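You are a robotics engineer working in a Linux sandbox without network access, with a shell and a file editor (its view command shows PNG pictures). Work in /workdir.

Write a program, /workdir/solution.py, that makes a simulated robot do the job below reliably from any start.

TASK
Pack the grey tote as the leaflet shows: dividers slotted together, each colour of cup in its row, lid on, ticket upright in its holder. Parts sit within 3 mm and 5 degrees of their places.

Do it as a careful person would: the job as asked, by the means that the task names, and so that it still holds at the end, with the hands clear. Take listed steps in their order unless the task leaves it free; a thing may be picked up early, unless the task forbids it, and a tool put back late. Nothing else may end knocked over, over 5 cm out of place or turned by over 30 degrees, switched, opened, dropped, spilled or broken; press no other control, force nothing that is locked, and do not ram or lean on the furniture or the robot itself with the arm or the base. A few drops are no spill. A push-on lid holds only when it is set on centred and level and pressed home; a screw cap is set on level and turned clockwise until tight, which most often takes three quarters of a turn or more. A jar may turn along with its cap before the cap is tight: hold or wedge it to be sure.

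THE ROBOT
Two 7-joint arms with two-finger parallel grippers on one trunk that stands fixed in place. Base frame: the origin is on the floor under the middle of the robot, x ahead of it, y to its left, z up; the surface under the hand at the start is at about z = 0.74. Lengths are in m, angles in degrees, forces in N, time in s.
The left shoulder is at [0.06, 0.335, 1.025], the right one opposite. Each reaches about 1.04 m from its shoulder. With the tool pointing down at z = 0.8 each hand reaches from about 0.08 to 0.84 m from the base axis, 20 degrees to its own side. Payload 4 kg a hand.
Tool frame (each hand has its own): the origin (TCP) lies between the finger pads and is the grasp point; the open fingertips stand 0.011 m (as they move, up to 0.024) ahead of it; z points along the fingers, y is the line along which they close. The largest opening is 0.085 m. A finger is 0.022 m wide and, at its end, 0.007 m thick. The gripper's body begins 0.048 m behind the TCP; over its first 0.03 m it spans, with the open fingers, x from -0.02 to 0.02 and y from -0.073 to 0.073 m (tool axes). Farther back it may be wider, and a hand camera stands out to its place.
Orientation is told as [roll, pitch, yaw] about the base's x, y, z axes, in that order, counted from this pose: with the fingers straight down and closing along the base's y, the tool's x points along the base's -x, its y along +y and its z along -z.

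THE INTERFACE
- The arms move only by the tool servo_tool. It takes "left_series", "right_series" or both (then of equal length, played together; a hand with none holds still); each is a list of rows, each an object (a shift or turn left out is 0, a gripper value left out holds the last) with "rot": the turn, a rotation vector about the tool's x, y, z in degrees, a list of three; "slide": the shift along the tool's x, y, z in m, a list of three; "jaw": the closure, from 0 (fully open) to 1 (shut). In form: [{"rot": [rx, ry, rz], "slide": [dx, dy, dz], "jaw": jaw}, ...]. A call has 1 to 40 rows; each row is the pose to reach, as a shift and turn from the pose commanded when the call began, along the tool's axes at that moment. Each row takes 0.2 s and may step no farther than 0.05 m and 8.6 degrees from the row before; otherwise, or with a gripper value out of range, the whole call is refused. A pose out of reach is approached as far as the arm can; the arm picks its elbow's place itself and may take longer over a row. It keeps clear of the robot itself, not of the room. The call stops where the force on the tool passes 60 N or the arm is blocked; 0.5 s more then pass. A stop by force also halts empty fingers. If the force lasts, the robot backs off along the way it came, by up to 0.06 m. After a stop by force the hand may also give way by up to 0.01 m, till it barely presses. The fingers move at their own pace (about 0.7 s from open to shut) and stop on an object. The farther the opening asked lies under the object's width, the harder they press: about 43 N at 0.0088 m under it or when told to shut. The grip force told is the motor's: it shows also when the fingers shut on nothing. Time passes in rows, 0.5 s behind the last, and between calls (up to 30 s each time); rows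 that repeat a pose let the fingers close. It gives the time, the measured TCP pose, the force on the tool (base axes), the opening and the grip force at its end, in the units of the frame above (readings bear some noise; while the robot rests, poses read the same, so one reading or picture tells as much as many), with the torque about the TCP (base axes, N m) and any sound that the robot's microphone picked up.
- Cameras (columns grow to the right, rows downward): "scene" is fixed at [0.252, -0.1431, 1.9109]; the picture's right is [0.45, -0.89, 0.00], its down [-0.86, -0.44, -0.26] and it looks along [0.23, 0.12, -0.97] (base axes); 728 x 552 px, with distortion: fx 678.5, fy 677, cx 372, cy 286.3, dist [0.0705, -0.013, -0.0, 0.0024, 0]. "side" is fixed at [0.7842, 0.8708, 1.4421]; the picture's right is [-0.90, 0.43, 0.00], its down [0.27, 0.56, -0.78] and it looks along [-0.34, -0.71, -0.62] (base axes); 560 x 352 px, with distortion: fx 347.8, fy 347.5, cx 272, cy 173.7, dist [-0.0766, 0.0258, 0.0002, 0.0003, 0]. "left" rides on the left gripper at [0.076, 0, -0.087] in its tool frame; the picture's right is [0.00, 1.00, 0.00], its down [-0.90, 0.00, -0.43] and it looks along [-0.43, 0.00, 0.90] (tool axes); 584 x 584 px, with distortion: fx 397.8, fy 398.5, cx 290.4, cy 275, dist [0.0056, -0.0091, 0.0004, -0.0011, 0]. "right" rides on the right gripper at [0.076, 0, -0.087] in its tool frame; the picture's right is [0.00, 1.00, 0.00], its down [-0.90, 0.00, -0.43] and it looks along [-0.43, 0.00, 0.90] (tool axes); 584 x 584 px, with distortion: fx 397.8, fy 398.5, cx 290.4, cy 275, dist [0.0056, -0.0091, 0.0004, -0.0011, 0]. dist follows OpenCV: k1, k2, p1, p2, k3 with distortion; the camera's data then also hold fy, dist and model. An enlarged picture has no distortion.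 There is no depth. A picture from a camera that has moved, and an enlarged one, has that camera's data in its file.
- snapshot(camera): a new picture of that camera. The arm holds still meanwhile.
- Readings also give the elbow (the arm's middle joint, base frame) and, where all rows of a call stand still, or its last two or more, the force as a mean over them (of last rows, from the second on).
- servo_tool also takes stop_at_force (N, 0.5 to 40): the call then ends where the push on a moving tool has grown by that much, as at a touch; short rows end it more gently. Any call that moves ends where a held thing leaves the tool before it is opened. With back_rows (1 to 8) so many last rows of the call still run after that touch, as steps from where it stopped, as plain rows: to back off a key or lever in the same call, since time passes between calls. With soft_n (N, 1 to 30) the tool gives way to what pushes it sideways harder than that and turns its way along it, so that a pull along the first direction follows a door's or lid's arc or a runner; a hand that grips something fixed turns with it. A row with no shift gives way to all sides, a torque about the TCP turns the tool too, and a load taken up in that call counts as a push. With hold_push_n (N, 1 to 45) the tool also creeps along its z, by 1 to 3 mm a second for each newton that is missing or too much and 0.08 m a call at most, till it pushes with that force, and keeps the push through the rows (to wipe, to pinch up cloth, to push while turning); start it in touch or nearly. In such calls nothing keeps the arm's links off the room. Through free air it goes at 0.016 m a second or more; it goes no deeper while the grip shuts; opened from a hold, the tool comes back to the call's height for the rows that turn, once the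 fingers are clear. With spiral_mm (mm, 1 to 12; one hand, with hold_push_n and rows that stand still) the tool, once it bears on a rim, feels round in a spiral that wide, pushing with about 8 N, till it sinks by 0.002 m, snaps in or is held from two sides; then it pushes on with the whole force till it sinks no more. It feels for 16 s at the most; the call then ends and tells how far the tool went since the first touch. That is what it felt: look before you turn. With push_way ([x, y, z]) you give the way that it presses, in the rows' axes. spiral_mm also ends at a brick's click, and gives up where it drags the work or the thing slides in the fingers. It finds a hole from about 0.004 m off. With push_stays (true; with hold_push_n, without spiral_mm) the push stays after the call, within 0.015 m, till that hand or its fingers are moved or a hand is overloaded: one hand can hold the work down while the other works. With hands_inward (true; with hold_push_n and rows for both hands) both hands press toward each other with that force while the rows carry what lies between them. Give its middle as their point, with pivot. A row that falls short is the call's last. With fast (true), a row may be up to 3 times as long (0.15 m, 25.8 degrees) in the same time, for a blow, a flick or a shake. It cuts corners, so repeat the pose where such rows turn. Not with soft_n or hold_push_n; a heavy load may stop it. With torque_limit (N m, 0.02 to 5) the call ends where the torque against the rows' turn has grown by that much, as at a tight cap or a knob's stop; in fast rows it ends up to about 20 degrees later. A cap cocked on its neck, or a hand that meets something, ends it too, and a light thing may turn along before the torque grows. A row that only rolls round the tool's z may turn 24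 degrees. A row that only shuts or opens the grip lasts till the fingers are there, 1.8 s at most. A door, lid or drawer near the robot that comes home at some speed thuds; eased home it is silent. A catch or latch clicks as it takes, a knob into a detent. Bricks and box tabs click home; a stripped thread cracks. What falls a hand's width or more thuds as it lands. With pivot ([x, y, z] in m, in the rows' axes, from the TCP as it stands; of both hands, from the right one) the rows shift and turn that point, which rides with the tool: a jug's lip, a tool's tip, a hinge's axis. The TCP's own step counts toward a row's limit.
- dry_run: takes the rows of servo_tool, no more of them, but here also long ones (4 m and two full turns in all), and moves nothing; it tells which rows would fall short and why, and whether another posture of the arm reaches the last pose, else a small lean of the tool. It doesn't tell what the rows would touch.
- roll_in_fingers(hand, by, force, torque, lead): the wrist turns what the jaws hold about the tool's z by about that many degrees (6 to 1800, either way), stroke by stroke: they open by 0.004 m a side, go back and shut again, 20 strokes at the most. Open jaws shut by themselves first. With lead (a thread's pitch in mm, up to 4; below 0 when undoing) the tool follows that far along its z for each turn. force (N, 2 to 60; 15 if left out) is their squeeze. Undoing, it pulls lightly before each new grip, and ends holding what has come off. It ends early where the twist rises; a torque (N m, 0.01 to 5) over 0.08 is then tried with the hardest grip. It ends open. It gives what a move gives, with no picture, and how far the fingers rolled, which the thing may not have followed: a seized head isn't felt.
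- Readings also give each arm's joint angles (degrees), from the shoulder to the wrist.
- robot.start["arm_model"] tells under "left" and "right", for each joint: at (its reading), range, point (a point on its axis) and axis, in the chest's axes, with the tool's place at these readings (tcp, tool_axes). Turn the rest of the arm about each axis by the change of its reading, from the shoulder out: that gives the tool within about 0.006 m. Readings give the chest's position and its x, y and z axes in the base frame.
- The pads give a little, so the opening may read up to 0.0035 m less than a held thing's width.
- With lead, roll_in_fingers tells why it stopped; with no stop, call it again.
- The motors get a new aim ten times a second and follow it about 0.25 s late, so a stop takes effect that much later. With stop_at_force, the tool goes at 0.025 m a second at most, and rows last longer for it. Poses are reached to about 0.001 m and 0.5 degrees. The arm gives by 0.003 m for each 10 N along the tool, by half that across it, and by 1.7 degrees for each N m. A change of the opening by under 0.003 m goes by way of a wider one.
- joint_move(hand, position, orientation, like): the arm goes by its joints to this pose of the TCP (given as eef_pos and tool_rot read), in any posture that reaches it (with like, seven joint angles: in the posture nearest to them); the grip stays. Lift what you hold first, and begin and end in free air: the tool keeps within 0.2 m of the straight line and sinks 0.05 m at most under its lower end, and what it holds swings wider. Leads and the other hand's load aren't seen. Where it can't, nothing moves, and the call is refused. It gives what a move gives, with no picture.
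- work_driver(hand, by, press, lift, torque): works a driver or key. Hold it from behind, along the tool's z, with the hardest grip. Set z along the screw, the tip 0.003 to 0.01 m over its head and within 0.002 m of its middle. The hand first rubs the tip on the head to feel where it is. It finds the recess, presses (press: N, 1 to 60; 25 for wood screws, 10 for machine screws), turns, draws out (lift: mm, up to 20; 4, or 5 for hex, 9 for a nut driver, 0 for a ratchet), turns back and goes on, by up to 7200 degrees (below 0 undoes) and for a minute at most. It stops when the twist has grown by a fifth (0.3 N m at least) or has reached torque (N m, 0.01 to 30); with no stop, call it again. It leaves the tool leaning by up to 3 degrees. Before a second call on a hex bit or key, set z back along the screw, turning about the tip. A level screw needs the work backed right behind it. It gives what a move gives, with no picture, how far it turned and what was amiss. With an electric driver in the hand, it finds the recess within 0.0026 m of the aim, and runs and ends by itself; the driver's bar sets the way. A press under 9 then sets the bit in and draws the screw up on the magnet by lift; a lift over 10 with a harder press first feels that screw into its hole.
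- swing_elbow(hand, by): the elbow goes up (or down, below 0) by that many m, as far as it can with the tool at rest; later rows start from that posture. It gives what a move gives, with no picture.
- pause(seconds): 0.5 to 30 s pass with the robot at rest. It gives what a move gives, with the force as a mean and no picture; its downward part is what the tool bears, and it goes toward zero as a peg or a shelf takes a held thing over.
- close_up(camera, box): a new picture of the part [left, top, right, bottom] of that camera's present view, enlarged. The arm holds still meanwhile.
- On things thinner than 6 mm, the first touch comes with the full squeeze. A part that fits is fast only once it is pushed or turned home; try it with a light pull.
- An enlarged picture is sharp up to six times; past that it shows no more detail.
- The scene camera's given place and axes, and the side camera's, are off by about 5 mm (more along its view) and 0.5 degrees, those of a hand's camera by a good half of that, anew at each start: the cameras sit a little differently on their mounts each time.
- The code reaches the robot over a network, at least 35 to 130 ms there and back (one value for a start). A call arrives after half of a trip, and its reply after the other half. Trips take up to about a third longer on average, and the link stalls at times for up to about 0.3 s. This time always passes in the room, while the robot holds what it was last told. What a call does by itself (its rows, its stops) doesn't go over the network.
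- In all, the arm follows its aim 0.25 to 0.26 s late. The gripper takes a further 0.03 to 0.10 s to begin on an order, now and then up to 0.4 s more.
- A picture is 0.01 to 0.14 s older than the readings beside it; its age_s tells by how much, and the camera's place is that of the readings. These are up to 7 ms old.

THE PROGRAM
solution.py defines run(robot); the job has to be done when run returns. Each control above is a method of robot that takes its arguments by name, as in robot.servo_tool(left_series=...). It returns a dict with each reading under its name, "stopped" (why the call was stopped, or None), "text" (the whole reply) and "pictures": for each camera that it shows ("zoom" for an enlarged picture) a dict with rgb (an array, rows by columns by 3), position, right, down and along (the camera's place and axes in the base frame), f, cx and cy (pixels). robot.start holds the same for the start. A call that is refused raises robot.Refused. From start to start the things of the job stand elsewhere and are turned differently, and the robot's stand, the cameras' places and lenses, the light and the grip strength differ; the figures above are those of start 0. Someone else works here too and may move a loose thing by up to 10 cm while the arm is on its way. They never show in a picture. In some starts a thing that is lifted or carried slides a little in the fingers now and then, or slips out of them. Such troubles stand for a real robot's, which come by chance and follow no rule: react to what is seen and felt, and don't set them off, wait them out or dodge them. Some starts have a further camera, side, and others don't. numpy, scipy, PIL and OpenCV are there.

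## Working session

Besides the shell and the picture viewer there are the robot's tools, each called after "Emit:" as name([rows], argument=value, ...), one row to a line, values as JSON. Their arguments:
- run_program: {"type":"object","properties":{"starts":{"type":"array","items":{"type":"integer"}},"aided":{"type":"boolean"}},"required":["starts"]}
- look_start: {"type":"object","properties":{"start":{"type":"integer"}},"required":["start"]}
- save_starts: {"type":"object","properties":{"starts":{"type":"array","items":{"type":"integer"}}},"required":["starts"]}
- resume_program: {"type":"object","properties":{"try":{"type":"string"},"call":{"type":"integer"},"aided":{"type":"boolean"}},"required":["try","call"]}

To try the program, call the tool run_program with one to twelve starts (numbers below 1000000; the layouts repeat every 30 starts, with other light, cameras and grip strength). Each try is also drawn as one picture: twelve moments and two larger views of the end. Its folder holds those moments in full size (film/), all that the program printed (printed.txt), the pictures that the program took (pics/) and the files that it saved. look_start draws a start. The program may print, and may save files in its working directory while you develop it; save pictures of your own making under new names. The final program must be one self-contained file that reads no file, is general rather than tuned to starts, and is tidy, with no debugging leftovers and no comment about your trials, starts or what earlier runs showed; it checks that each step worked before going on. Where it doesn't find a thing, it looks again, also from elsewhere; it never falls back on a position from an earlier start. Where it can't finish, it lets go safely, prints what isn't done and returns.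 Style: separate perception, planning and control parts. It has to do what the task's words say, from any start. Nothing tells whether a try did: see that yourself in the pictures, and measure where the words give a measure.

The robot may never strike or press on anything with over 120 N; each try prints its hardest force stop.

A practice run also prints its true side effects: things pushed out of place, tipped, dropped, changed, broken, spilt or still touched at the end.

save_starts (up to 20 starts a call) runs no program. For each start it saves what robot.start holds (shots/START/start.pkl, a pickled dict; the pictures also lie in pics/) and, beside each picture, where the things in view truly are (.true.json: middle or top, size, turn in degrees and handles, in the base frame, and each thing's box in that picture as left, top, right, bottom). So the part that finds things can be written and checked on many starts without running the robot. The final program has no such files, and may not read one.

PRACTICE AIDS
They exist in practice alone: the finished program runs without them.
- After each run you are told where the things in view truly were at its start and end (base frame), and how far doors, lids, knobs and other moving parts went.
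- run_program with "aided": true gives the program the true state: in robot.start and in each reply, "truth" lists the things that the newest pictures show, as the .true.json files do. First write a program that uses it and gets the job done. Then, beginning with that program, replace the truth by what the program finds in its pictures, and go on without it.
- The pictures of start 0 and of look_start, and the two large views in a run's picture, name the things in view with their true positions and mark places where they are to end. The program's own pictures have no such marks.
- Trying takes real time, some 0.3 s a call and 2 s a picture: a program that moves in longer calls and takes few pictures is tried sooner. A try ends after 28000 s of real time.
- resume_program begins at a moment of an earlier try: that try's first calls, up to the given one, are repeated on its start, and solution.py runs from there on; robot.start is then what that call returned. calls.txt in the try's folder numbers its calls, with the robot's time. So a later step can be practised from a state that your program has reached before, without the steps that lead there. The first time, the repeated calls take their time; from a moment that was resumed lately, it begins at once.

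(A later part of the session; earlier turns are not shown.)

```bash
cd /workdir && cat src/c_find.py
```

```text
# ------------------------------------------------------ seeking from above


class Ground:
    """A level grid on which pictures are laid flat to seek shapes in them."""

    def __init__(self, middle=(0.66, 0.0), span=(0.48, 0.80), cell=2 * MM):
        self.cell = cell
        self.shape = tuple(fft.next_fast_len(int(2 * half / cell)) for half in span)
        self.origin = np.array(middle[:2]) - np.array(self.shape) * cell / 2
        self.places = self.origin + np.moveaxis(np.indices(self.shape), 0, -1) * cell

    def field(self, views, height, feature):
        """A feature of the flattened pictures, as a mean over those that show the place."""
        points = np.dstack([self.places, np.full(self.shape, height)])
        total, count = 0, 0
        for view in views:
            pixels = view.project(points)
            shown = cv2.erode(view.shows(pixels).astype(np.float32), None)
            total, count = total + feature(view.sample(view.rgb, pixels)) * shown, count + shown
        return total / np.maximum(count, 1)

    def match(self, values, points, weights, yaws, turning=False):
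        """Best score and yaw, at each place, of a template of weighted points.

        With turning, values and weights are edge directions as doubled angles.
        """
        spectrum = fft.fft2(values.astype(np.complex64))
        best, best_yaw = np.full(self.shape, -np.inf), np.zeros(self.shape)
        for yaw in yaws:
            cells = np.round(Pose.flat(0, 0, 0, yaw)(points)[:, :2] / self.cell).astype(int) % self.shape
            kernel = np.zeros(self.shape, np.complex64)
            np.add.at(kernel, tuple(cells.T), weights * (np.exp(2j * yaw) if turning else 1))
            score = fft.ifft2(spectrum * fft.fft2(kernel).conj()).real
            best_yaw[score > best] = yaw
            best = np.maximum(best, score)
        return best, best_yaw

    def peaks(self, score, yaw, least, spacing, most):
        """The best separate places of a match, as level poses on the table."""
        score, found = score.copy(), []
        while len(found) < most and score.max() > least:
            cell = np.unravel_index(score.argmax(), self.shape)
            found.append(Pose.flat(*self.places[cell], TABLE, yaw[cell]))
            score[norm(self.places - self.places[cell]) < spacing] = -np.inf
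        return found

    def seek_outline(self, views, height, edges, yaws, least, spacing, most):
        """Level poses at which the pictures show these edges at this height."""
        directions = -(edges[:, 1, 0] + 1j * edges[:, 1, 1]) ** 2 / len(edges)
        matched = self.match(self.field(views, height, edge_directions), edges[:, 0], directions, yaws, True)
        return self.peaks(*matched, least, spacing, most)


def edge_directions(rgb):
    slope = (cv2.Sobel(rgb, -1, 0, 1, scale=1 / 8) + 1j * cv2.Sobel(rgb, -1, 1, 0, scale=1 / 8))
    doubled = (slope ** 2).mean(-1)
    doubled *= 1 / (np.abs(doubled) + 30)
    return cv2.GaussianBlur(doubled.real, (0, 0), 0.8) + 1j * cv2.GaussianBlur(doubled.imag, (0, 0), 0.8)


def paleness(rgb):
    return np.clip((rgb.min(-1) - 70) / 50, 0, 1)


def yellowness(rgb):
    return np.clip(((rgb[..., :2].min(-1) - rgb[..., 2]) / (rgb.sum(-1) + 30) - 0.16) / 0.08, 0, 1)


def pale_ridges(rgb):
    pale = np.ascontiguousarray(rgb.min(-1))
    return np.clip(cv2.morphologyEx(pale, cv2.MORPH_TOPHAT, np.ones((5, 5))) / (pale + 10) / 0.4, 0, 1)


def median_colour(views, points):
    colours = np.concatenate([view.colours(points) for view in views])
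    return np.median(colours, 0) if len(colours) >= 4 else np.full(3, np.nan)


def patch(size, height, middle=(0, 0), count=6):
    """A small level grid of points."""
    ticks = np.linspace(-0.5, 0.5, count)
    return np.array([(middle[0] + u * size[0], middle[1] + v * size[1], height) for u in ticks for v in ticks])


# ------------------------------------------------------------ tote and lid

BOX_OUTLINE = np.concatenate([edges for _, edges in rectangle(TOTE, 0)])
HALF_CIRCLE = np.arange(0, 180, 2.5) * DEG


def handle_contrast(views, lid):
    """Brightness of the place of a lid's handle against the lid around it."""
    handle = median_colour(views, lid(patch(HANDLE * 0.6, LID[2] + HANDLE[2])))
    around = median_colour(views, lid(np.concatenate([patch((0.12, 0.02), LID[2], (0, y)) for y in (-0.05, 0.05)])))
    return handle.mean() / around.mean()


def find_tote(views, ground, lid=None, yaws=HALF_CIRCLE):
    """The open tote's pose; which way round it stands is left open."""
    best, spread = (0.6, None), slack(10, 10, 3, 0.05, 0.05, 3)
    for guess in ground.seek_outline(views, TABLE + TOTE[2], BOX_OUTLINE, yaws, 0.12, 0.05, 6):
        if lid is None or norm((guess.p - lid.pose.p)[:2]) > 0.15:
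            fits = [fit_edges([view], tote_edges, guess, spread, 10) for view in views]
            support = sum(fit.support * fit.shown for fit in fits) / (sum(fit.shown for fit in fits) + 25)
            if support > best[0]:
                best = support, max(fits, key=lambda fit: fit.support * fit.shown).pose
    return best[1] and Pose.flat(*best[1].p[:2], TABLE, best[1].yaw)


def holder_darkness(views, tote):
    """How dark the place of the ticket holder is against what lies beside it; None if unseen."""
    ratios = []
    for view in views:
        if tote.local(view.camera.p)[1] < HOLDER_LOW[1] - 0.03:
            middle, beside = (
                median_colour([view], tote([(x, y * MM, HOLDER_HIGH[2]) for x in xs for y in (-92, -93, -94)])).mean()
                for xs in (np.linspace(-0.025, 0.025, 8), (-0.06, -0.05, -0.042, 0.042, 0.05, 0.06)))
            ratios.append(middle / beside)
    return np.nanmedian(ratios) if np.isfinite(ratios).any() else None


def find_lid(views):
    guesses = Ground(cell=3 * MM).seek_outline(views, TABLE + BOARD + LID[2], BOX_OUTLINE, HALF_CIRCLE, 0.15, 0.05, 6)
    fits = [fit_edges(views, lid_edges, guess.shifted(Z * BOARD), slack(10, 10, 4, 2, 2, 3), 10) for guess in guesses]
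    fits = [fit for fit in fits if fit.good(0.4, 60) and handle_contrast(views, fit.pose) < 0.6]
    return Part("lid", max(fits, key=lambda fit: fit.support).pose) if fits else None


def find_leaflet(views):
    """The middle of the leaflet's foot, x pointing the way that it leans."""
    half = LEAFLET[1] / 2
    paper = patch((0.02, 2 * half - 0.01), 0, (0.018, 0), 12)
    front = patch((0.02, 2 * half), 0, (-0.018, 0), 12)
    ends = np.concatenate([patch((0.02, 0.02), 0, (0.005, side * (half + 0.025))) for side in (-1, 1)])
    weights = np.repeat([1 / len(paper), -0.8 / len(front), -0.2 / len(ends)], [len(paper), len(front), len(ends)])
    ground = Ground(cell=4 * MM)
    matched = ground.match(ground.field(views, TABLE + 5 * MM, paleness), np.concatenate([paper, front, ends]),
                           weights, np.arange(-40, 41, 2) * DEG)
    return next(iter(ground.peaks(*matched, 0.4, 1, 1)), None)


# ---------------------------------------------------- dividers and ticket


def find_standing_dividers(views, ground):
    """The dividers that stand on the board: light lines of the right length at their height."""
    ridges = ground.field(views, TABLE + BOARD + LONG[2], pale_ridges).astype(np.float32)
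    count, labels = cv2.connectedComponents((ridges > 0.55).astype(np.uint8))
    along, tries = np.arange(-0.24, 0.24, MM), []
    for label in np.flatnonzero(np.bincount(labels.ravel(), minlength=count) > 20)[1:]:
        way, middle = cv2.fitLine(ground.places[labels == label], cv2.DIST_HUBER, 0, MM, 0.001).reshape(2, 2)
        for yaw in heading(way) + np.arange(-2, 2.1, 0.5) * DEG:
            places = middle + along[:, None] * level(yaw)[:2]
            profile = View.sample(ridges, ((places - ground.origin) / ground.cell)[:, ::-1]) - 0.4
            for kind, size in DIVIDERS.items():
                sums = np.convolve(profile, np.ones(round((size[0] - 2 * CHAMFER) / MM)), "same")
                tries.append((sums.max(), kind, Pose.flat(*places[sums.argmax()], TABLE + BOARD, yaw)))
    tried, found = [], []
    for score, kind, guess in sorted(tries, key=lambda item: -item[0]):
        if score > 35 and all((np.abs(other.local(guess.p))[:2] > (0.2, 0.015)).any() for other in tried):
            tried.append(guess)
            fit = fit_edges(views, strip_edges(DIVIDERS[kind]), guess, slack(4, 3, 1, 0.1, 0.3, 2), 4)
            if fit.good(0.45, 60) and seen_share(views, fit.pose(patch((0.15, 0.04), 0))[None], woodiness)[0] > 0.3:
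                found.append(Part(kind, fit.pose))
    return found


def find_standing_ticket(views, ground):
    middle = TABLE + BOARD + TICKET[2] / 2
    yellow = cv2.GaussianBlur(ground.field(views, middle, yellowness), (0, 0), 3)
    face = np.array([(x, 0, z) for x in np.linspace(-26, 26, 6) for z in np.linspace(16, 66, 6)]) * MM
    around = np.array([(x, 0, z) for x, z in [(s * 36, z) for s in (-1, 1) for z in (20, 35, 50, 65)]
                       + [(x, 77) for x in (-25, -10, 10, 25)]]) * MM
    shifts, fits = level_shifts(0.024, 0.002), []
    for spot in ground.peaks(yellow, 0 * yellow, 0.08, 0.06, 3):
        best = 0.15, None
        for yaw in HALF_CIRCLE[::2]:
            pose = Pose.flat(*spot.p[:2], TABLE + BOARD, yaw)
            score = (seen_share(views, pose(face) + shifts[:, None], yellowness)
                     - seen_share(views, pose(around) + shifts[:, None], yellowness))
            if score.max() > best[0]:
                best = score.max(), pose.shifted(shifts[score.argmax()])
        if best[1]:
            fits.append((best[0], fit_edges(views, plate_edges(TICKET), best[1], slack(3, 3, 2, 2, 0.5, 4), 5)))
    return Part("ticket", max(fits, key=lambda item: item[0] * item[1].support)[1].pose) if fits else None


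def seen_share(views, points, feature):
    """Mean of a colour feature over each row of points, where they are shown."""
    total, count = 0, 1e-6
    for view in views:
        pixels = view.project(points)
        shown = view.shows(pixels)
        total, count = total + (feature(view.sample(view.rgb, pixels)) * shown).sum(1), count + shown.sum(1)
    return total / count


# -------------------------------------------------------------------- cups

SURE = 0.55
CUP_MIDDLE = Z * CUP_HEIGHT / 2
ON_ITS_SIDE = Pose((0, 0, 21.5 * MM), turn(Y * 87 * DEG)) @ Pose(-CUP_MIDDLE)
UPSIDE_DOWN = Pose(Z * CUP_HEIGHT, turn(Y * np.pi))
CUP_SIDE = np.concatenate([
    line((a[0] - CUP_HEIGHT / 2, side * a[1], 0), (b[0] - CUP_HEIGHT / 2, side * b[1], 0), trim=MM)
    for a, b in (((0, 0), CUP_PROFILE[0]), CUP_PROFILE[[1, 2]], CUP_PROFILE[[2, 3]], CUP_PROFILE[[3, 5]],
                 (CUP_PROFILE[5], (CUP_HEIGHT, 0))) for side in (-1, 1)])


def colour_name(rgb):
    red, green, blue = rgb / rgb.sum()
    if blue - max(red, green) > 0.1:
        return "blue"
    if green - (red + blue) / 2 > 0.038 and green > red:
        return "green"
    return "white" if max(red, green, blue) - min(red, green, blue) < 0.085 else None


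def paired_colours(views, pixel_pairs):
    """Colours at two sets of pixels in each view, where it shows both of a pair."""
    pairs = []
    for view in views:
        pixels = np.stack(pixel_pairs(view), 1)
        pairs.append(view.sample(view.rgb, pixels)[view.shows(pixels).all(1)])
    return np.moveaxis(np.concatenate(pairs), 1, 0)


def rim_evidence(views, pose):
    """Colour of a standing cup, and the share of its rim that is lighter than the hollow."""
    rings = [pose(circle(radius * MM, CUP_HEIGHT, 48)) for radius in (21.7, 17.5)]
    rim, hollow = paired_colours(views, lambda view: [view.project(points) for points in rings])
    if len(rim) < 20:
        return None, 0.0
    return colour_name(np.median(rim + hollow, 0)), np.mean(rim.max(1) > 1.1 * hollow.max(1))


def body_evidence(views, pose):
    """Colour of a cup seen from outside, and how well its body stands out as one patch."""
    def inside_and_outside(view):
        border, middle = view.project(pose(outline(view, pose, CUP_POINTS)[:, 0])), view.project(pose(CUP_MIDDLE))
        return [middle + (border - middle) * share for share in (0.72, 1.2)]

    inside, outside = (np.log(colours + 12) for colours in paired_colours(views, inside_and_outside))
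    if len(inside) < 25:
        return None, 0.0
    body = np.median(inside, 0)
    name = colour_name(np.exp(body) - 12)
    if name == "blue":
        inside, outside = (colours[:, 2] - colours[:, 0] for colours in (inside, outside))
        return name, np.mean(inside > outside + 0.3)
    return name, np.mean(inside[:, 1:].mean(1) > outside[:, 1:].mean(1) + 0.15)


def cup_slack(pose):
    return slack(3, 5, 5, 8, 2, 0.01) if 1 < pose.tilt < 2 else slack(5, 5, 4, 0.3, 0.3, 0.01)


def scanned(views, model, poses, span):
    """Each pose at its best small level shift, the best borne out first."""
    nearest = min(norm(view.camera.p - poses[0].p) for view in views)
    shifts, tries = level_shifts(span, np.clip(nearest / 200, MM, 2 * MM)), []
    for pose in poses:
        scores = scan(views, model, pose, shifts)
        tries.append((scores.max(), pose.shifted(shifts[scores.argmax()])))
    return [pose for _, pose in sorted(tries, key=lambda item: -item[0])]


def standing_cup(views, spot, span=0.008, levels=(TABLE, TABLE + BOARD)):
    """Colour, pose and certainty of a cup that stands near this spot, on one of the levels."""
    guesses = [scanned(views, cup_rim_edges, [Pose((*spot[:2], height))], span)[0] for height in levels]
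    fit = max((fit_edges(views, cup_rim_edges, guess, slack(5, 5, 0.2, 0.05, 0.05, 0.01), 4) for guess in guesses),
              key=lambda fit: fit.support)
    colour, evidence = rim_evidence(views, fit.pose)
    return colour, fit.pose, evidence * fit.support ** 0.5


def fallen_cup(views, guesses, span=0.008):
    fits = [fit_edges(views, cup_edges, guess, cup_slack(guess), 4)
            for guess in scanned(views, cup_edges, guesses, span)[:3]]
    fit = max(fits, key=lambda fit: fit.support)
    colour, evidence = body_evidence(views, fit.pose)
    return colour, fit.pose, evidence * fit.support ** 0.5


def find_cups(views, ground, hidden=()):
    """The cups on the table, but for those whose image falls on one of the hidden solids."""
    sights = [view.without(*hidden) for view in views]
    rim = ring((CUP_RADIUS + CUP_BORE) / 2, 0)
    spots = ground.seek_outline(views, TABLE + BOARD / 2 + CUP_HEIGHT, rim, [0], 0.22, 0.03, 40)
    spots += ground.seek_outline(views, TABLE + CUP_RADIUS, CUP_SIDE, np.arange(0, 360, 15) * DEG, 0.28, 0.03, 40)
    fallen = [UPSIDE_DOWN] + [Pose.flat(0, 0, 0, yaw * DEG) @ ON_ITS_SIDE for yaw in range(0, 360, 15)]
    found = []
    for spot in spots:
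        foot = Pose(spot.p + Z * BOARD / 2)
        probe = foot(circle(0.008, 0.7 * CUP_HEIGHT, 4))
        showing = [view for view, sight in zip(views, sights) if sight.shows(view.project(probe)).all()]
        if showing and all(norm(foot(CUP_MIDDLE) - pose(CUP_MIDDLE)) > 0.03 for _, pose, score in found if score > 0.7):
            found.append(standing_cup(showing, foot.p))
            if found[-1][2] < 0.6:
                found.append(fallen_cup(showing, [foot @ rest for rest in fallen]))
    cups = []
    for colour, pose, score in sorted(found, key=lambda item: -item[2]):
        if colour and score > SURE and all(norm(pose(CUP_MIDDLE) - cup.middle) > 0.038 for cup in cups):
            cups.append(Part("cup", pose, colour))
    return cups


# ------------------------------------------------------------- the table top


def woodiness(rgb):
    return np.clip(((rgb[..., 0] - rgb[..., 2]) / (rgb.sum(-1) + 30) - 0.03) / 0.04, 0, 1)


def blueness(rgb):
    return np.clip(((rgb[..., 2] - rgb[..., :2].max(-1)) / (rgb.sum(-1) + 30) - 0.08) / 0.04, 0, 1)


def disc(radius, cell):
    return cv2.getStructuringElement(cv2.MORPH_ELLIPSE, (2 * round(radius / cell) + 1,) * 2)


def find_cloth(views):
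    """Places that are covered by blue cloth."""
    ground = Ground()
    blue = (ground.field(views, TABLE + 0.02, blueness) > 0.4).astype(np.uint8)
    wide = cv2.morphologyEx(blue, cv2.MORPH_OPEN, disc(0.04, ground.cell))
    return ground.places[cv2.dilate(wide, disc(0.015, ground.cell)) > 0]


def find_flats(views, things):
    """Spots, among these points of things on the table, that lie wholly on a board or wholly off it."""
    ground = Ground(cell=5 * MM)
    wood, seen = (ground.field(views, TABLE + BOARD / 2, feature) for feature in (woodiness, lambda rgb: 1))
    among = np.zeros(ground.shape, np.uint8)
    cells = np.round((things[:, :2] - ground.origin) / ground.cell).astype(np.int32)
    cv2.fillConvexPoly(among, cv2.convexHull(cells[:, ::-1].copy()), 1)
    flats = []
    for height, even in ((TABLE + BOARD, wood > 0.7), (TABLE, wood < 0.2)):
        inside = cv2.erode(among * even * (seen > 0), disc(0.035, ground.cell)) > 0
        flats += [np.append(place, height) for place in ground.places[::6, ::6][inside[::6, ::6]]]
    return flats


# ------------------------------------------------------- measuring close by

MODELS = {"long divider": strip_edges(LONG), "short divider": strip_edges(SHORT),
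          "lid": lid_edges, "ticket": plate_edges(TICKET)}
SLACKS = {"long divider": slack(4, 3, 0.7, 0.1, 0.2, 2), "short divider": slack(4, 3, 0.7, 0.1, 0.2, 2),
          "lid": slack(5, 5, 3, 1.5, 1.5, 2), "ticket": slack(4, 3, 1, 1, 0.3, 4)}


def remeasure(part, views):
    """The part's pose from close views, the last of which must bear it out; None if it is not there."""
    if part.kind == "cup":
        if part.upright:
            levels = (TABLE + TOTE_FLOOR,) if part.place else (TABLE, TABLE + BOARD)
            colour, pose, score = standing_cup(views, part.pose.p, 0.012, levels)
        else:
            turned = [Pose(part.middle, turn(Z * angle * DEG)) @ Pose(-part.middle) @ part.pose for angle in (0, -12, 12)]
            colour, pose, score = fallen_cup(views, turned, 0.012)
        model = cup_rim_edges if part.upright else cup_edges
        if score < SURE or colour != part.colour:
            return None
    else:
        model = MODELS[part.kind]
        fit = fit_edges(views, model, scanned(views[:1], model, [part.pose], 0.006)[0], SLACKS[part.kind], 5)
        if not fit.good(0.45):
            return None
        pose = fit.pose
    last = fit_edges(views[-1:], model, pose, slack(0.7, 0.7, 0.5, 0.2, 0.2, 0.3), 3)
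    return pose if last.shown < 15 or last.support > 0.35 else None


def track_tote(views, tote, covered):
    """The tote's pose if it stands about where it stood, else None; covered tells that its lid is on."""
    model, frame = (lid_edges, LID_PLACE) if covered else (tote_edges, Pose())
    fit = fit_edges(views, model, tote @ frame, slack(1.5, 1.5, 0.3, 0.03, 0.03, 0.7), 9)
    return Pose.flat(*fit.pose.p[:2], TABLE, fit.pose.yaw) if fit.good(0.55, 12) else None


def ticket_top_edges(view, pose):
    edges = MODELS["ticket"](view, pose)
    return edges[edges[:, 0, 2] > 0.028]


def find_packed(part, views, place):
    """The pose of a part that should be at this place in the tote; None if it is not there."""
    if part.kind == "cup":
        colour, pose, score = standing_cup(views, place.p, 0.006, place.p[2:])
        return Pose(pose.p, place.R) if colour == part.colour and score > 0.45 else None
    if part.kind in DIVIDERS:
        rises = Z * np.arange(-2, 30, 0.5)[:, None] * MM
        scores = scan(views, MODELS[part.kind], place, rises) - rises[:, 2]
        fit = fit_edges(views, MODELS[part.kind], place.shifted(rises[scores.argmax()]), slack(0.3, 0.2, 3, 0.1, 2, 0.1), 5)
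    else:
        model = lid_edges if part.kind == "lid" else ticket_top_edges
        fit = fit_edges(views, model, place, slack(3, 3, 4, 3, 3, 3), 10)
    return fit.pose if fit.good(0.5) else None


def held_cup(view, expected):
    """The pose of a cup that hangs on the fingers; None if there is none."""
    fit = fit_edges([view], cup_edges, expected, slack(2, 1, 3, 1.5, 1.5, 0.01), 12)
    return fit.pose if fit.good(0.3) else None
```

```bash
cd /workdir && cat src/e_plan.py
```

```text
# ================================================================= planning
# -------------------------------------------------------------------- reach

SHOULDERS = {"left": np.array([0.06, 0.335, 1.025]), "right": np.array([0.06, -0.335, 1.025])}
UPPER_ARM, FOREARM, WRIST = 0.421, 0.3143, 0.3095
CRUISE = TABLE + 0.09


def opposite(side):
    return "right" if side == "left" else "left"


def wrist(tool):
    return tool.p - WRIST * tool.R[:, 2]


def strain(side, tool, give=0.0):
    """How awkward a tool pose is for an arm with its elbow up: 0 is easy, inf is out of reach."""
    arm = wrist(tool) - SHOULDERS[side]
    length = norm(arm)
    if not 0.258 - 0.01 * give < length < 0.724 + 0.008 * give:
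        return np.inf
    way = arm / length
    along = (UPPER_ARM ** 2 - FOREARM ** 2 + length ** 2) / (2 * length)
    forearm = unit(arm - way * along - unit(Z - way[2] * way) * np.sqrt(UPPER_ARM ** 2 - along ** 2))
    x, y, z = forearm @ tool.R
    bend, roll = np.arccos(np.clip(z, -1, 1)) / DEG, abs(np.arctan2(y, x)) / DEG
    square = unit(tool.R @ (y, -x, 0)) @ unit(np.array([-way[1], way[0], 0]))
    if not 18 - 10 * give < bend < 110 + 5 * give or roll > 145 + 25 * give or square < 0.35 - 0.3 * give:
        return np.inf
    return (max(0, length - 0.70) * 30 + max(0, 0.30 - length) * 15 + max(0, roll - 90) / 70
            + max(0, bend - 100) / 20 + max(0, 35 - bend) / 30 + max(0, 0.8 - square))


def bearing(side, tool):
    """Heading from the shoulder to the wrist."""
    return heading(wrist(tool) - SHOULDERS[side])


def pointing(twist, lean=(0, 0, 0)):
    """Tool axes: pointing down, twisted about the vertical, then leant."""
    return turn(lean) @ turn(Z * twist) @ DOWN


def lean_and_twist(side, tool):
    """Inverse of pointing; the twist is unwrapped to the range that the wrist can roll through."""
    lean = swing(Z, -tool.R[:, 2])
    twist, ahead = heading((turn(-lean) @ tool.R @ DOWN)[:, 0]), bearing(side, tool)
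    return lean, ahead + (twist - ahead) % (2 * np.pi)


def between(side, start, goal, stride, swivel, start_twist=None):
    """Tool poses from start to goal, no farther apart than stride and swivel."""
    (lean0, twist0), (lean1, twist1) = lean_and_twist(side, start), lean_and_twist(side, goal)
    if start_twist is not None:
        twist0 = start_twist + wrap(twist0 - start_twist)
    turning = norm(lean1 - lean0) + abs(twist1 - twist0)
    count = max(1, int(np.ceil(max(norm(goal.p - start.p) / stride, turning / swivel))))
    return [Pose(start.p + (goal.p - start.p) * s, pointing(twist0 + (twist1 - twist0) * s, lean0 + (lean1 - lean0) * s))
            for s in np.arange(1, count + 1) / count]


PARKS = {"left": Pose((0.28, 0.58, 1.0), pointing(225 * DEG)), "right": Pose((0.36, -0.38, 0.98), pointing(170 * DEG))}

# ---------------------------------------------------------------- clearance


def cloud(points, spacing):
    """Points along all lines between the corners of a convex thing."""
    lines = [np.linspace(a, b, int(norm(b - a) / spacing) + 2) for a, b in itertools.combinations(points, 2)]
    lines = np.concatenate(lines)
    return lines[np.unique(np.round(lines / spacing), axis=0, return_index=True)[1]]


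@functools.lru_cache(maxsize=None)
def hand_clouds(opening):
    """Points of the fingers and of the rest of the hand."""
    parts = hand_parts(opening)
    return [np.concatenate([np.concatenate([part, cloud(part, spacing)]) for part in group])
            for group, spacing in ((parts[:4], 4 * MM), (parts[4:], 10 * MM))]


def bulk(opening, load=None):
    """Points of the hand and of the part that it holds, whose pose is in the tool frame."""
    held = [] if load is None else [points if len(points) > 8 else cloud(points, 0.015) for points in load.solids]
    return np.concatenate(hand_clouds(round(opening, 2)) + held)


class Terrain:
    """The height of what stands on the table, with margins of several widths.

    Room to the right of the last cup is not counted on, so the wrist stays left of border.
    """

    CELL, LOW, SHAPE = 2 * MM, np.array([0.1, -0.9]), (560, 900)
    MARGINS = (1, 2, 4, 8, 14)

    def __init__(self, solids, leaflet, cloth, border):
        height = np.zeros(self.SHAPE, np.float32)
        for points in sorted(solids, key=lambda points: points[:, 2].max()):
            outline = cv2.convexHull(self.cells(points)[:, ::-1].astype(np.int32))
            cv2.fillConvexPoly(height, outline, float(points[:, 2].max()))
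        if len(cloth):
            cells = tuple(self.cells(cloth).T)
            height[cells] = np.maximum(height[cells], TABLE + 0.045)
        if leaflet is not None:
            places = self.LOW + np.moveaxis(np.indices(self.SHAPE), 0, -1) * self.CELL
            local = (places - leaflet.p[:2]) @ leaflet.R[:2, :2]
            under = (local[..., 0] > -0.005) & (local[..., 0] < 0.2) & (np.abs(local[..., 1]) < LEAFLET[1] / 2 + 0.01)
            slope = TABLE + np.minimum((local[..., 0] + 0.012) / LEAFLET[0], 1.05) * LEAFLET[2]
            height = np.maximum(height, (slope * under).astype(np.float32))
        self.widened = [cv2.dilate(height, disc(margin, 1)) for margin in self.MARGINS]
        self.border = border

    def cells(self, points):
        return np.clip(np.round((points[:, :2] - self.LOW) / self.CELL).astype(int), 0, np.array(self.SHAPE) - 1)

    def room(self, points, floor=CRUISE - 0.01):
        """The widest margin that these points keep from all things; 0 if they touch one or the floor."""
        if points[:, 2].min() < floor:
            return 0.0
        cells, room = tuple(self.cells(points).T), 0.0
        for margin, height in zip(self.MARGINS, self.widened):
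            if (points[:, 2] - height[cells]).min() < margin * self.CELL * 0.6:
                break
            room = margin * self.CELL
        return room

    def strain(self, side, tool, give=0.0):
        """An arm's strain, raised where its hand comes near the parked one."""
        apart = min(norm((point - PARKS[opposite(side)].p)[:2]) for point in (tool.p, wrist(tool)))
        if wrist(tool)[1] < self.border - 0.02 * give or apart < 0.28 - 0.03 * give:
            return np.inf
        return strain(side, tool, give) + 3 * max(0, 0.45 - apart)

    def crowding(self, tool, opening):
        """A cost for a hand that has little room down among the things; inf for none."""
        fingers, body = hand_clouds(opening)
        rooms = self.room(tool(fingers), TABLE + 4 * MM), self.room(tool(body), TABLE + BOARD + 0.01)
        return 2 * MM / rooms[0] + 4 * MM / rooms[1] if min(rooms) else np.inf

    def hover(self, tool, points):
        """The lowest pose straight over this one that is clear of all things."""
        tool = tool.shifted(Z * max(0, CRUISE - tool(points)[:, 2].min()))
        raised = (tool.shifted(Z * height) for height in np.arange(0, 0.08, 0.005))
        return next((pose for pose in raised if self.room(pose(points)) > 0.02), tool)


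def route(side, start, goal, terrain, points):
    """Waypoints that take the hand, given as points, to the goal in the clear; None if there are none."""
    least = max(2 * MM, min(16 * MM, terrain.room(start(points)), terrain.room(goal(points))))

    def passable(way):
        steps = (step for a, b in zip([start] + way, way) for step in between(side, a, b, 0.02, 8 * DEG))
        return all(terrain.strain(side, step, 1) < np.inf and terrain.room(step(points)) >= least for step in steps)

    def raised(pose, height, back=0.0):
        return pose.shifted(Z * max(0, height - pose.p[2]) - level(bearing(side, pose)) * back)

    ways = [[goal]]
    for back in (0, 0.04, 0.12):
        ways += [[raised(start, height, back), raised(goal, height, back), goal] for height in (0.89, 0.94, 1.0)]
    twist = (lean_and_twist(side, start)[1] + lean_and_twist(side, goal)[1]) / 2
    for ahead in ((bearing(side, start) + bearing(side, goal)) / 2, 0):
        middle = SHOULDERS[side] + level(ahead) * 0.48
        ways += [[raised(start, 0.9, back), Pose((*middle[:2], height), pointing(twist)), raised(goal, 0.9, back), goal]
                 for back in (0, 0.03) for height in (0.93, 1.05)]
    return next(filter(passable, ways), None)


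# --------------------------------------------------------------- viewpoints

SIGHT = CAMERA.R @ unit(np.array([0, -0.22, 1]))


def viewpoints(side, now, target, distance, terrain, points, slant=(0, 0, 0), twists=None):
    """Tool poses, the best first, from which the camera has the target in the free part of its picture.

    slant is the wished level offset of the camera per unit of height over the
    target; twists are the wished twists (the present one if left out).
    """
    wished, back = unit(Z + slant), unit((SHOULDERS[side] - target) * (1, 1, 0))
    present = lean_and_twist(side, now)[1]
    across = np.cross(Z, back)
    ways = [unit(wished + back * b + across * a) for b in (0, 0.2, 0.45, 0.8, 1.3, -0.25) for a in (0, -0.3, 0.3, 0.7)]
    options = []
    for way, roll in itertools.product(ways, np.arange(45, 316, 22.5) * DEG):
        angle = heading(-back) + roll
        axes = pointing(angle, swing(pointing(angle) @ SIGHT, -way))
        tool = Pose(target + way * distance - axes @ CAMERA.p, axes)
        turning = 0.2 * abs(angle - present) if twists is None else min(abs(wrap(angle - np.array(twists))))
        options.append((4 * angle_between(way, wished) + turning + terrain.strain(side, tool), tool))
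    options.sort(key=lambda option: option[0])
    return (tool for cost, tool in options if cost < np.inf and terrain.room(tool(points)) >= 16 * MM)


# ---------------------------------------------------------------- the scene

TOTE_WALLS = [corners(np.where(out > 0, TOTE / 2 - TOTE_WALL, -TOTE / 2) * (1, 1, 0),
                      np.where(out < 0, TOTE_WALL - TOTE / 2, TOTE * (0.5, 0.5, 1))) for out in (X, -X, Y, -Y)]
LEAFLET_WEDGE = np.array([(x, y, z) for x, z in ((0, 0), (1, 1), (1.2, 0)) for y in (-0.5, 0.5)]) * LEAFLET


@dataclass
class Scene:
    """What is known of the table."""
    tote: Pose = None
    leaflet: Pose = None
    loose: list = field(default_factory=list)
    packed: list = field(default_factory=list)
    cloth: np.ndarray = ()
    flats: list = ()
    border: float = -0.4

    @property
    def covered(self):
        return any(part.kind == "lid" for part in self.packed)

    def parts(self, name):
        return [part for part in self.loose if name in (part.name, part.kind)]

    def occupant(self, place):
        return next((part for part in self.packed if part.place is place), None)

    def add(self, part):
        (self.packed if part.place else self.loose).append(part)

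    def remove(self, part):
        (self.packed if part.place else self.loose).remove(part)

    def seated(self, part, within):
        """Whether a packed part's middle lies within this distance of its place, and it stands straight."""
        meant = replace(part, pose=self.tote @ part.place)
        return norm(part.middle - meant.middle) < within and norm(meant.pose.step_to(part.pose)[3:]) < 3.5 * DEG

    def move_tote(self, pose):
        for part in self.packed:
            part.pose = pose @ self.tote.inverse() @ part.pose
        self.tote = pose

    def terrain(self, without=None):
        solids = [points for part in self.loose + self.packed if part is not without for points in part.solids]
        if self.tote is not None:
            solids += [self.tote(points) for points in TOTE_WALLS + [corners(HOLDER_LOW, HOLDER_HIGH)]]
        if self.leaflet is None:
            solids.append(corners((0.7, -0.5, TABLE), (1.2, 0.5, TABLE + LEAFLET[2])))
        return Terrain(solids, self.leaflet, self.cloth, self.border)

    def large_things(self):
        """Solids whose images are not to be searched for cups."""
        things = [part.solids[0] for part in self.parts("lid")]
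        things += [] if self.tote is None else [self.tote(corners(*block(TOTE)))]
        return things + ([] if self.leaflet is None else [self.leaflet(LEAFLET_WEDGE)])


# -------------------------------------------------------------------- grips


@dataclass(eq=False)
class Grip:
    """A way to hold a part: the tool's pose in the part's frame and the fingers' openings."""
    tool: Pose
    free: float
    hold: float
    reads: tuple
    cost: float
    sunk: float = 0.0


def tool_at(spot, behind, pitch, opening):
    """The tool pose, pitched about the closing line, that has the spot so far behind its fingertips."""
    axes = turn(Y * pitch) @ DOWN
    return Pose(spot - axes[:, 2] * (fingertip(opening) - behind), axes)


def signed(*angles):
    return sorted({sign * angle * DEG for angle in angles for sign in (-1, 1)}, key=abs)


def edge_grips(top, width, depth, offsets, free, reads):
    """Grips from above on something upright, whose fingertips reach depth under its top."""
    return [Grip(tool_at(np.array([offset, 0, top - depth + 0.011 * abs(np.sin(pitch))]), 0, pitch, width),
                 free, max(0, width - 0.009), reads, 1.5 * abs(pitch) + 25 * abs(offset + 0.008 * np.sin(pitch)))
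            for pitch in signed(0, 10, 20, 30, 38) for offset in np.array(offsets) * MM - 0.008 * np.sin(pitch)]


# The cells leave no room for fingers beside a cup, so it goes in on fingers spread within it.
INNER_GRIPS = [Grip(tool_at(Z * 0.0365, 0.0165, pitch, 0), 0.0, 0.0167, (0.007, 0.0158), 3 * abs(pitch), 0.026)
               for pitch in signed(0, 8, 16)]
OUTER_GRIPS = [Grip(tool_at(Z * 0.03, 0.007, pitch, 0.044), 0.06, 0.038, (0.04, 0.048), 0.5)
               for pitch in signed(0, 20, 33, 45, 57, 70, 87, 110, 135, 155)]
GRIPS = {
    "long divider": edge_grips(LONG[2], LONG[1], 0.024, (0, -25, 25), 0.012, (0.0015, 0.0045)),
    "short divider": edge_grips(SHORT[2], SHORT[1], 0.024, (0,), 0.012, (0.0015, 0.0045)),
    "cup": INNER_GRIPS,
    "lid": edge_grips(LID[2] + HANDLE[2], HANDLE[1], 0.0145, (0, -15, 15), 0.034, (0.011, 0.016)),
    "ticket": edge_grips(TICKET[2], TICKET[1], 0.016, (0,), 0.014, (0.0005, 0.003))}
# Not grips, but shut fingertips that rest across a divider's top.
TAMPERS = [Grip(Pose.flat(0, 0, LONG[2], np.pi / 2) @ tool_at(0 * Z, 0, pitch, 0), 0.0, 0.0, (), abs(pitch))
           for pitch in signed(0, 10, 20)]


def stances(kind, pose):
    """The poses that a part of this kind cannot be told from."""
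    count = 16 if kind == "cup" and abs(pose.R[2, 2]) > 0.9 else 2
    return [pose @ Pose.flat(0, 0, 0, 2 * np.pi * k / count) for k in range(count)]


# ---------------------------------------------------------------- transfers


@dataclass
class Transfer:
    """Which arm takes which part with which grip, and the stances in which it is taken and put."""
    cost: float
    side: str
    part: Part
    grip: Grip
    taken: Pose
    put: Pose


def easiest(side, poses, grip, terrain):
    """Cost and choice of the pose in which a part is easiest to get at with this grip."""
    options = []
    for pose in poses:
        tool = pose @ grip.tool
        cost = terrain.strain(side, tool.shifted(Z * 0.08))
        if cost < np.inf:
            options.append((max(cost, terrain.strain(side, tool)), pose))
    best = np.inf, None
    for cost, pose in sorted(options, key=lambda option: option[0]):
        if cost >= best[0] - 0.1:
            break
        best = min(best, (cost + terrain.crowding(pose @ grip.tool, grip.free), pose), key=lambda option: option[0])
    return best


def plan_transfer(scene, parts, grips, places, failed):
    """The cheapest transfer of one of the parts to one of the places; None if there is none.

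    The failed transfers make their like dearer.
    """
    around_places = scene.terrain(without=parts[0] if len(parts) == 1 else None)
    putting = functools.cache(lambda side, grip: easiest(side, places, grip, around_places))
    best = None
    for part in parts:
        terrain = scene.terrain(without=part)
        for side, grip in itertools.product(SHOULDERS, grips):
            cost, taken = easiest(side, stances(part.kind, part.pose), grip, terrain)
            cost += grip.cost + sum(0.3 * (old.side == side) + 0.3 * (old.grip is grip) + 0.5
                                    for old in failed if norm(old.part.middle - part.middle) < 0.02)
            limit = np.inf if best is None else best.cost
            if cost < limit and cost + putting(side, grip)[0] < limit:
                best = Transfer(cost + putting(side, grip)[0], side, part, grip, taken, putting(side, grip)[1])
    return best


def staging_spots(scene, place):
    """Free flat spots from which a standing cup can be taken to this place, the handiest first."""
    terrain = scene.terrain()
    ways = [(side, grip) for side, grip in itertools.product(SHOULDERS, INNER_GRIPS)
            if easiest(side, stances("cup", place), grip, terrain)[0] < np.inf]
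    spots = []
    for spot in scene.flats:
        if terrain.room(spot + circle(0.03, 0.02, 12), TABLE) >= 16 * MM:
            poses = stances("cup", Pose(spot))[::4]
            cost = min((grip.cost + terrain.strain(side, (pose @ grip.tool).shifted(Z * 0.08))
                        for side, grip in ways for pose in poses), default=np.inf)
            spots.append((cost + abs(spot[1] + 0.2), spot))
    chosen = []
    for cost, spot in sorted(spots, key=lambda item: item[0]):
        if cost < np.inf and len(chosen) < 10 and all(norm(spot - rival) > 0.055 for rival in chosen):
            chosen.append(spot)
    return chosen


def plan_staging(scene, cups, place, failed):
    """A transfer that makes one of the cups easier to take to its place; None if there is none."""
    spots = staging_spots(scene, place)
    standing = [pose for spot in spots for pose in stances("cup", Pose(spot))[::2]]
    lying = [pose for spot in spots for yaw in (150, 180, 210)
             for pose in stances("cup", Pose.flat(*spot, yaw * DEG) @ ON_ITS_SIDE)]
    upright = [cup for cup in cups if cup.upright]
    return ((upright and plan_transfer(scene, upright, INNER_GRIPS, standing, failed))
            or plan_transfer(scene, cups, OUTER_GRIPS, standing, failed)
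            or plan_transfer(scene, cups, OUTER_GRIPS, lying, failed))
```

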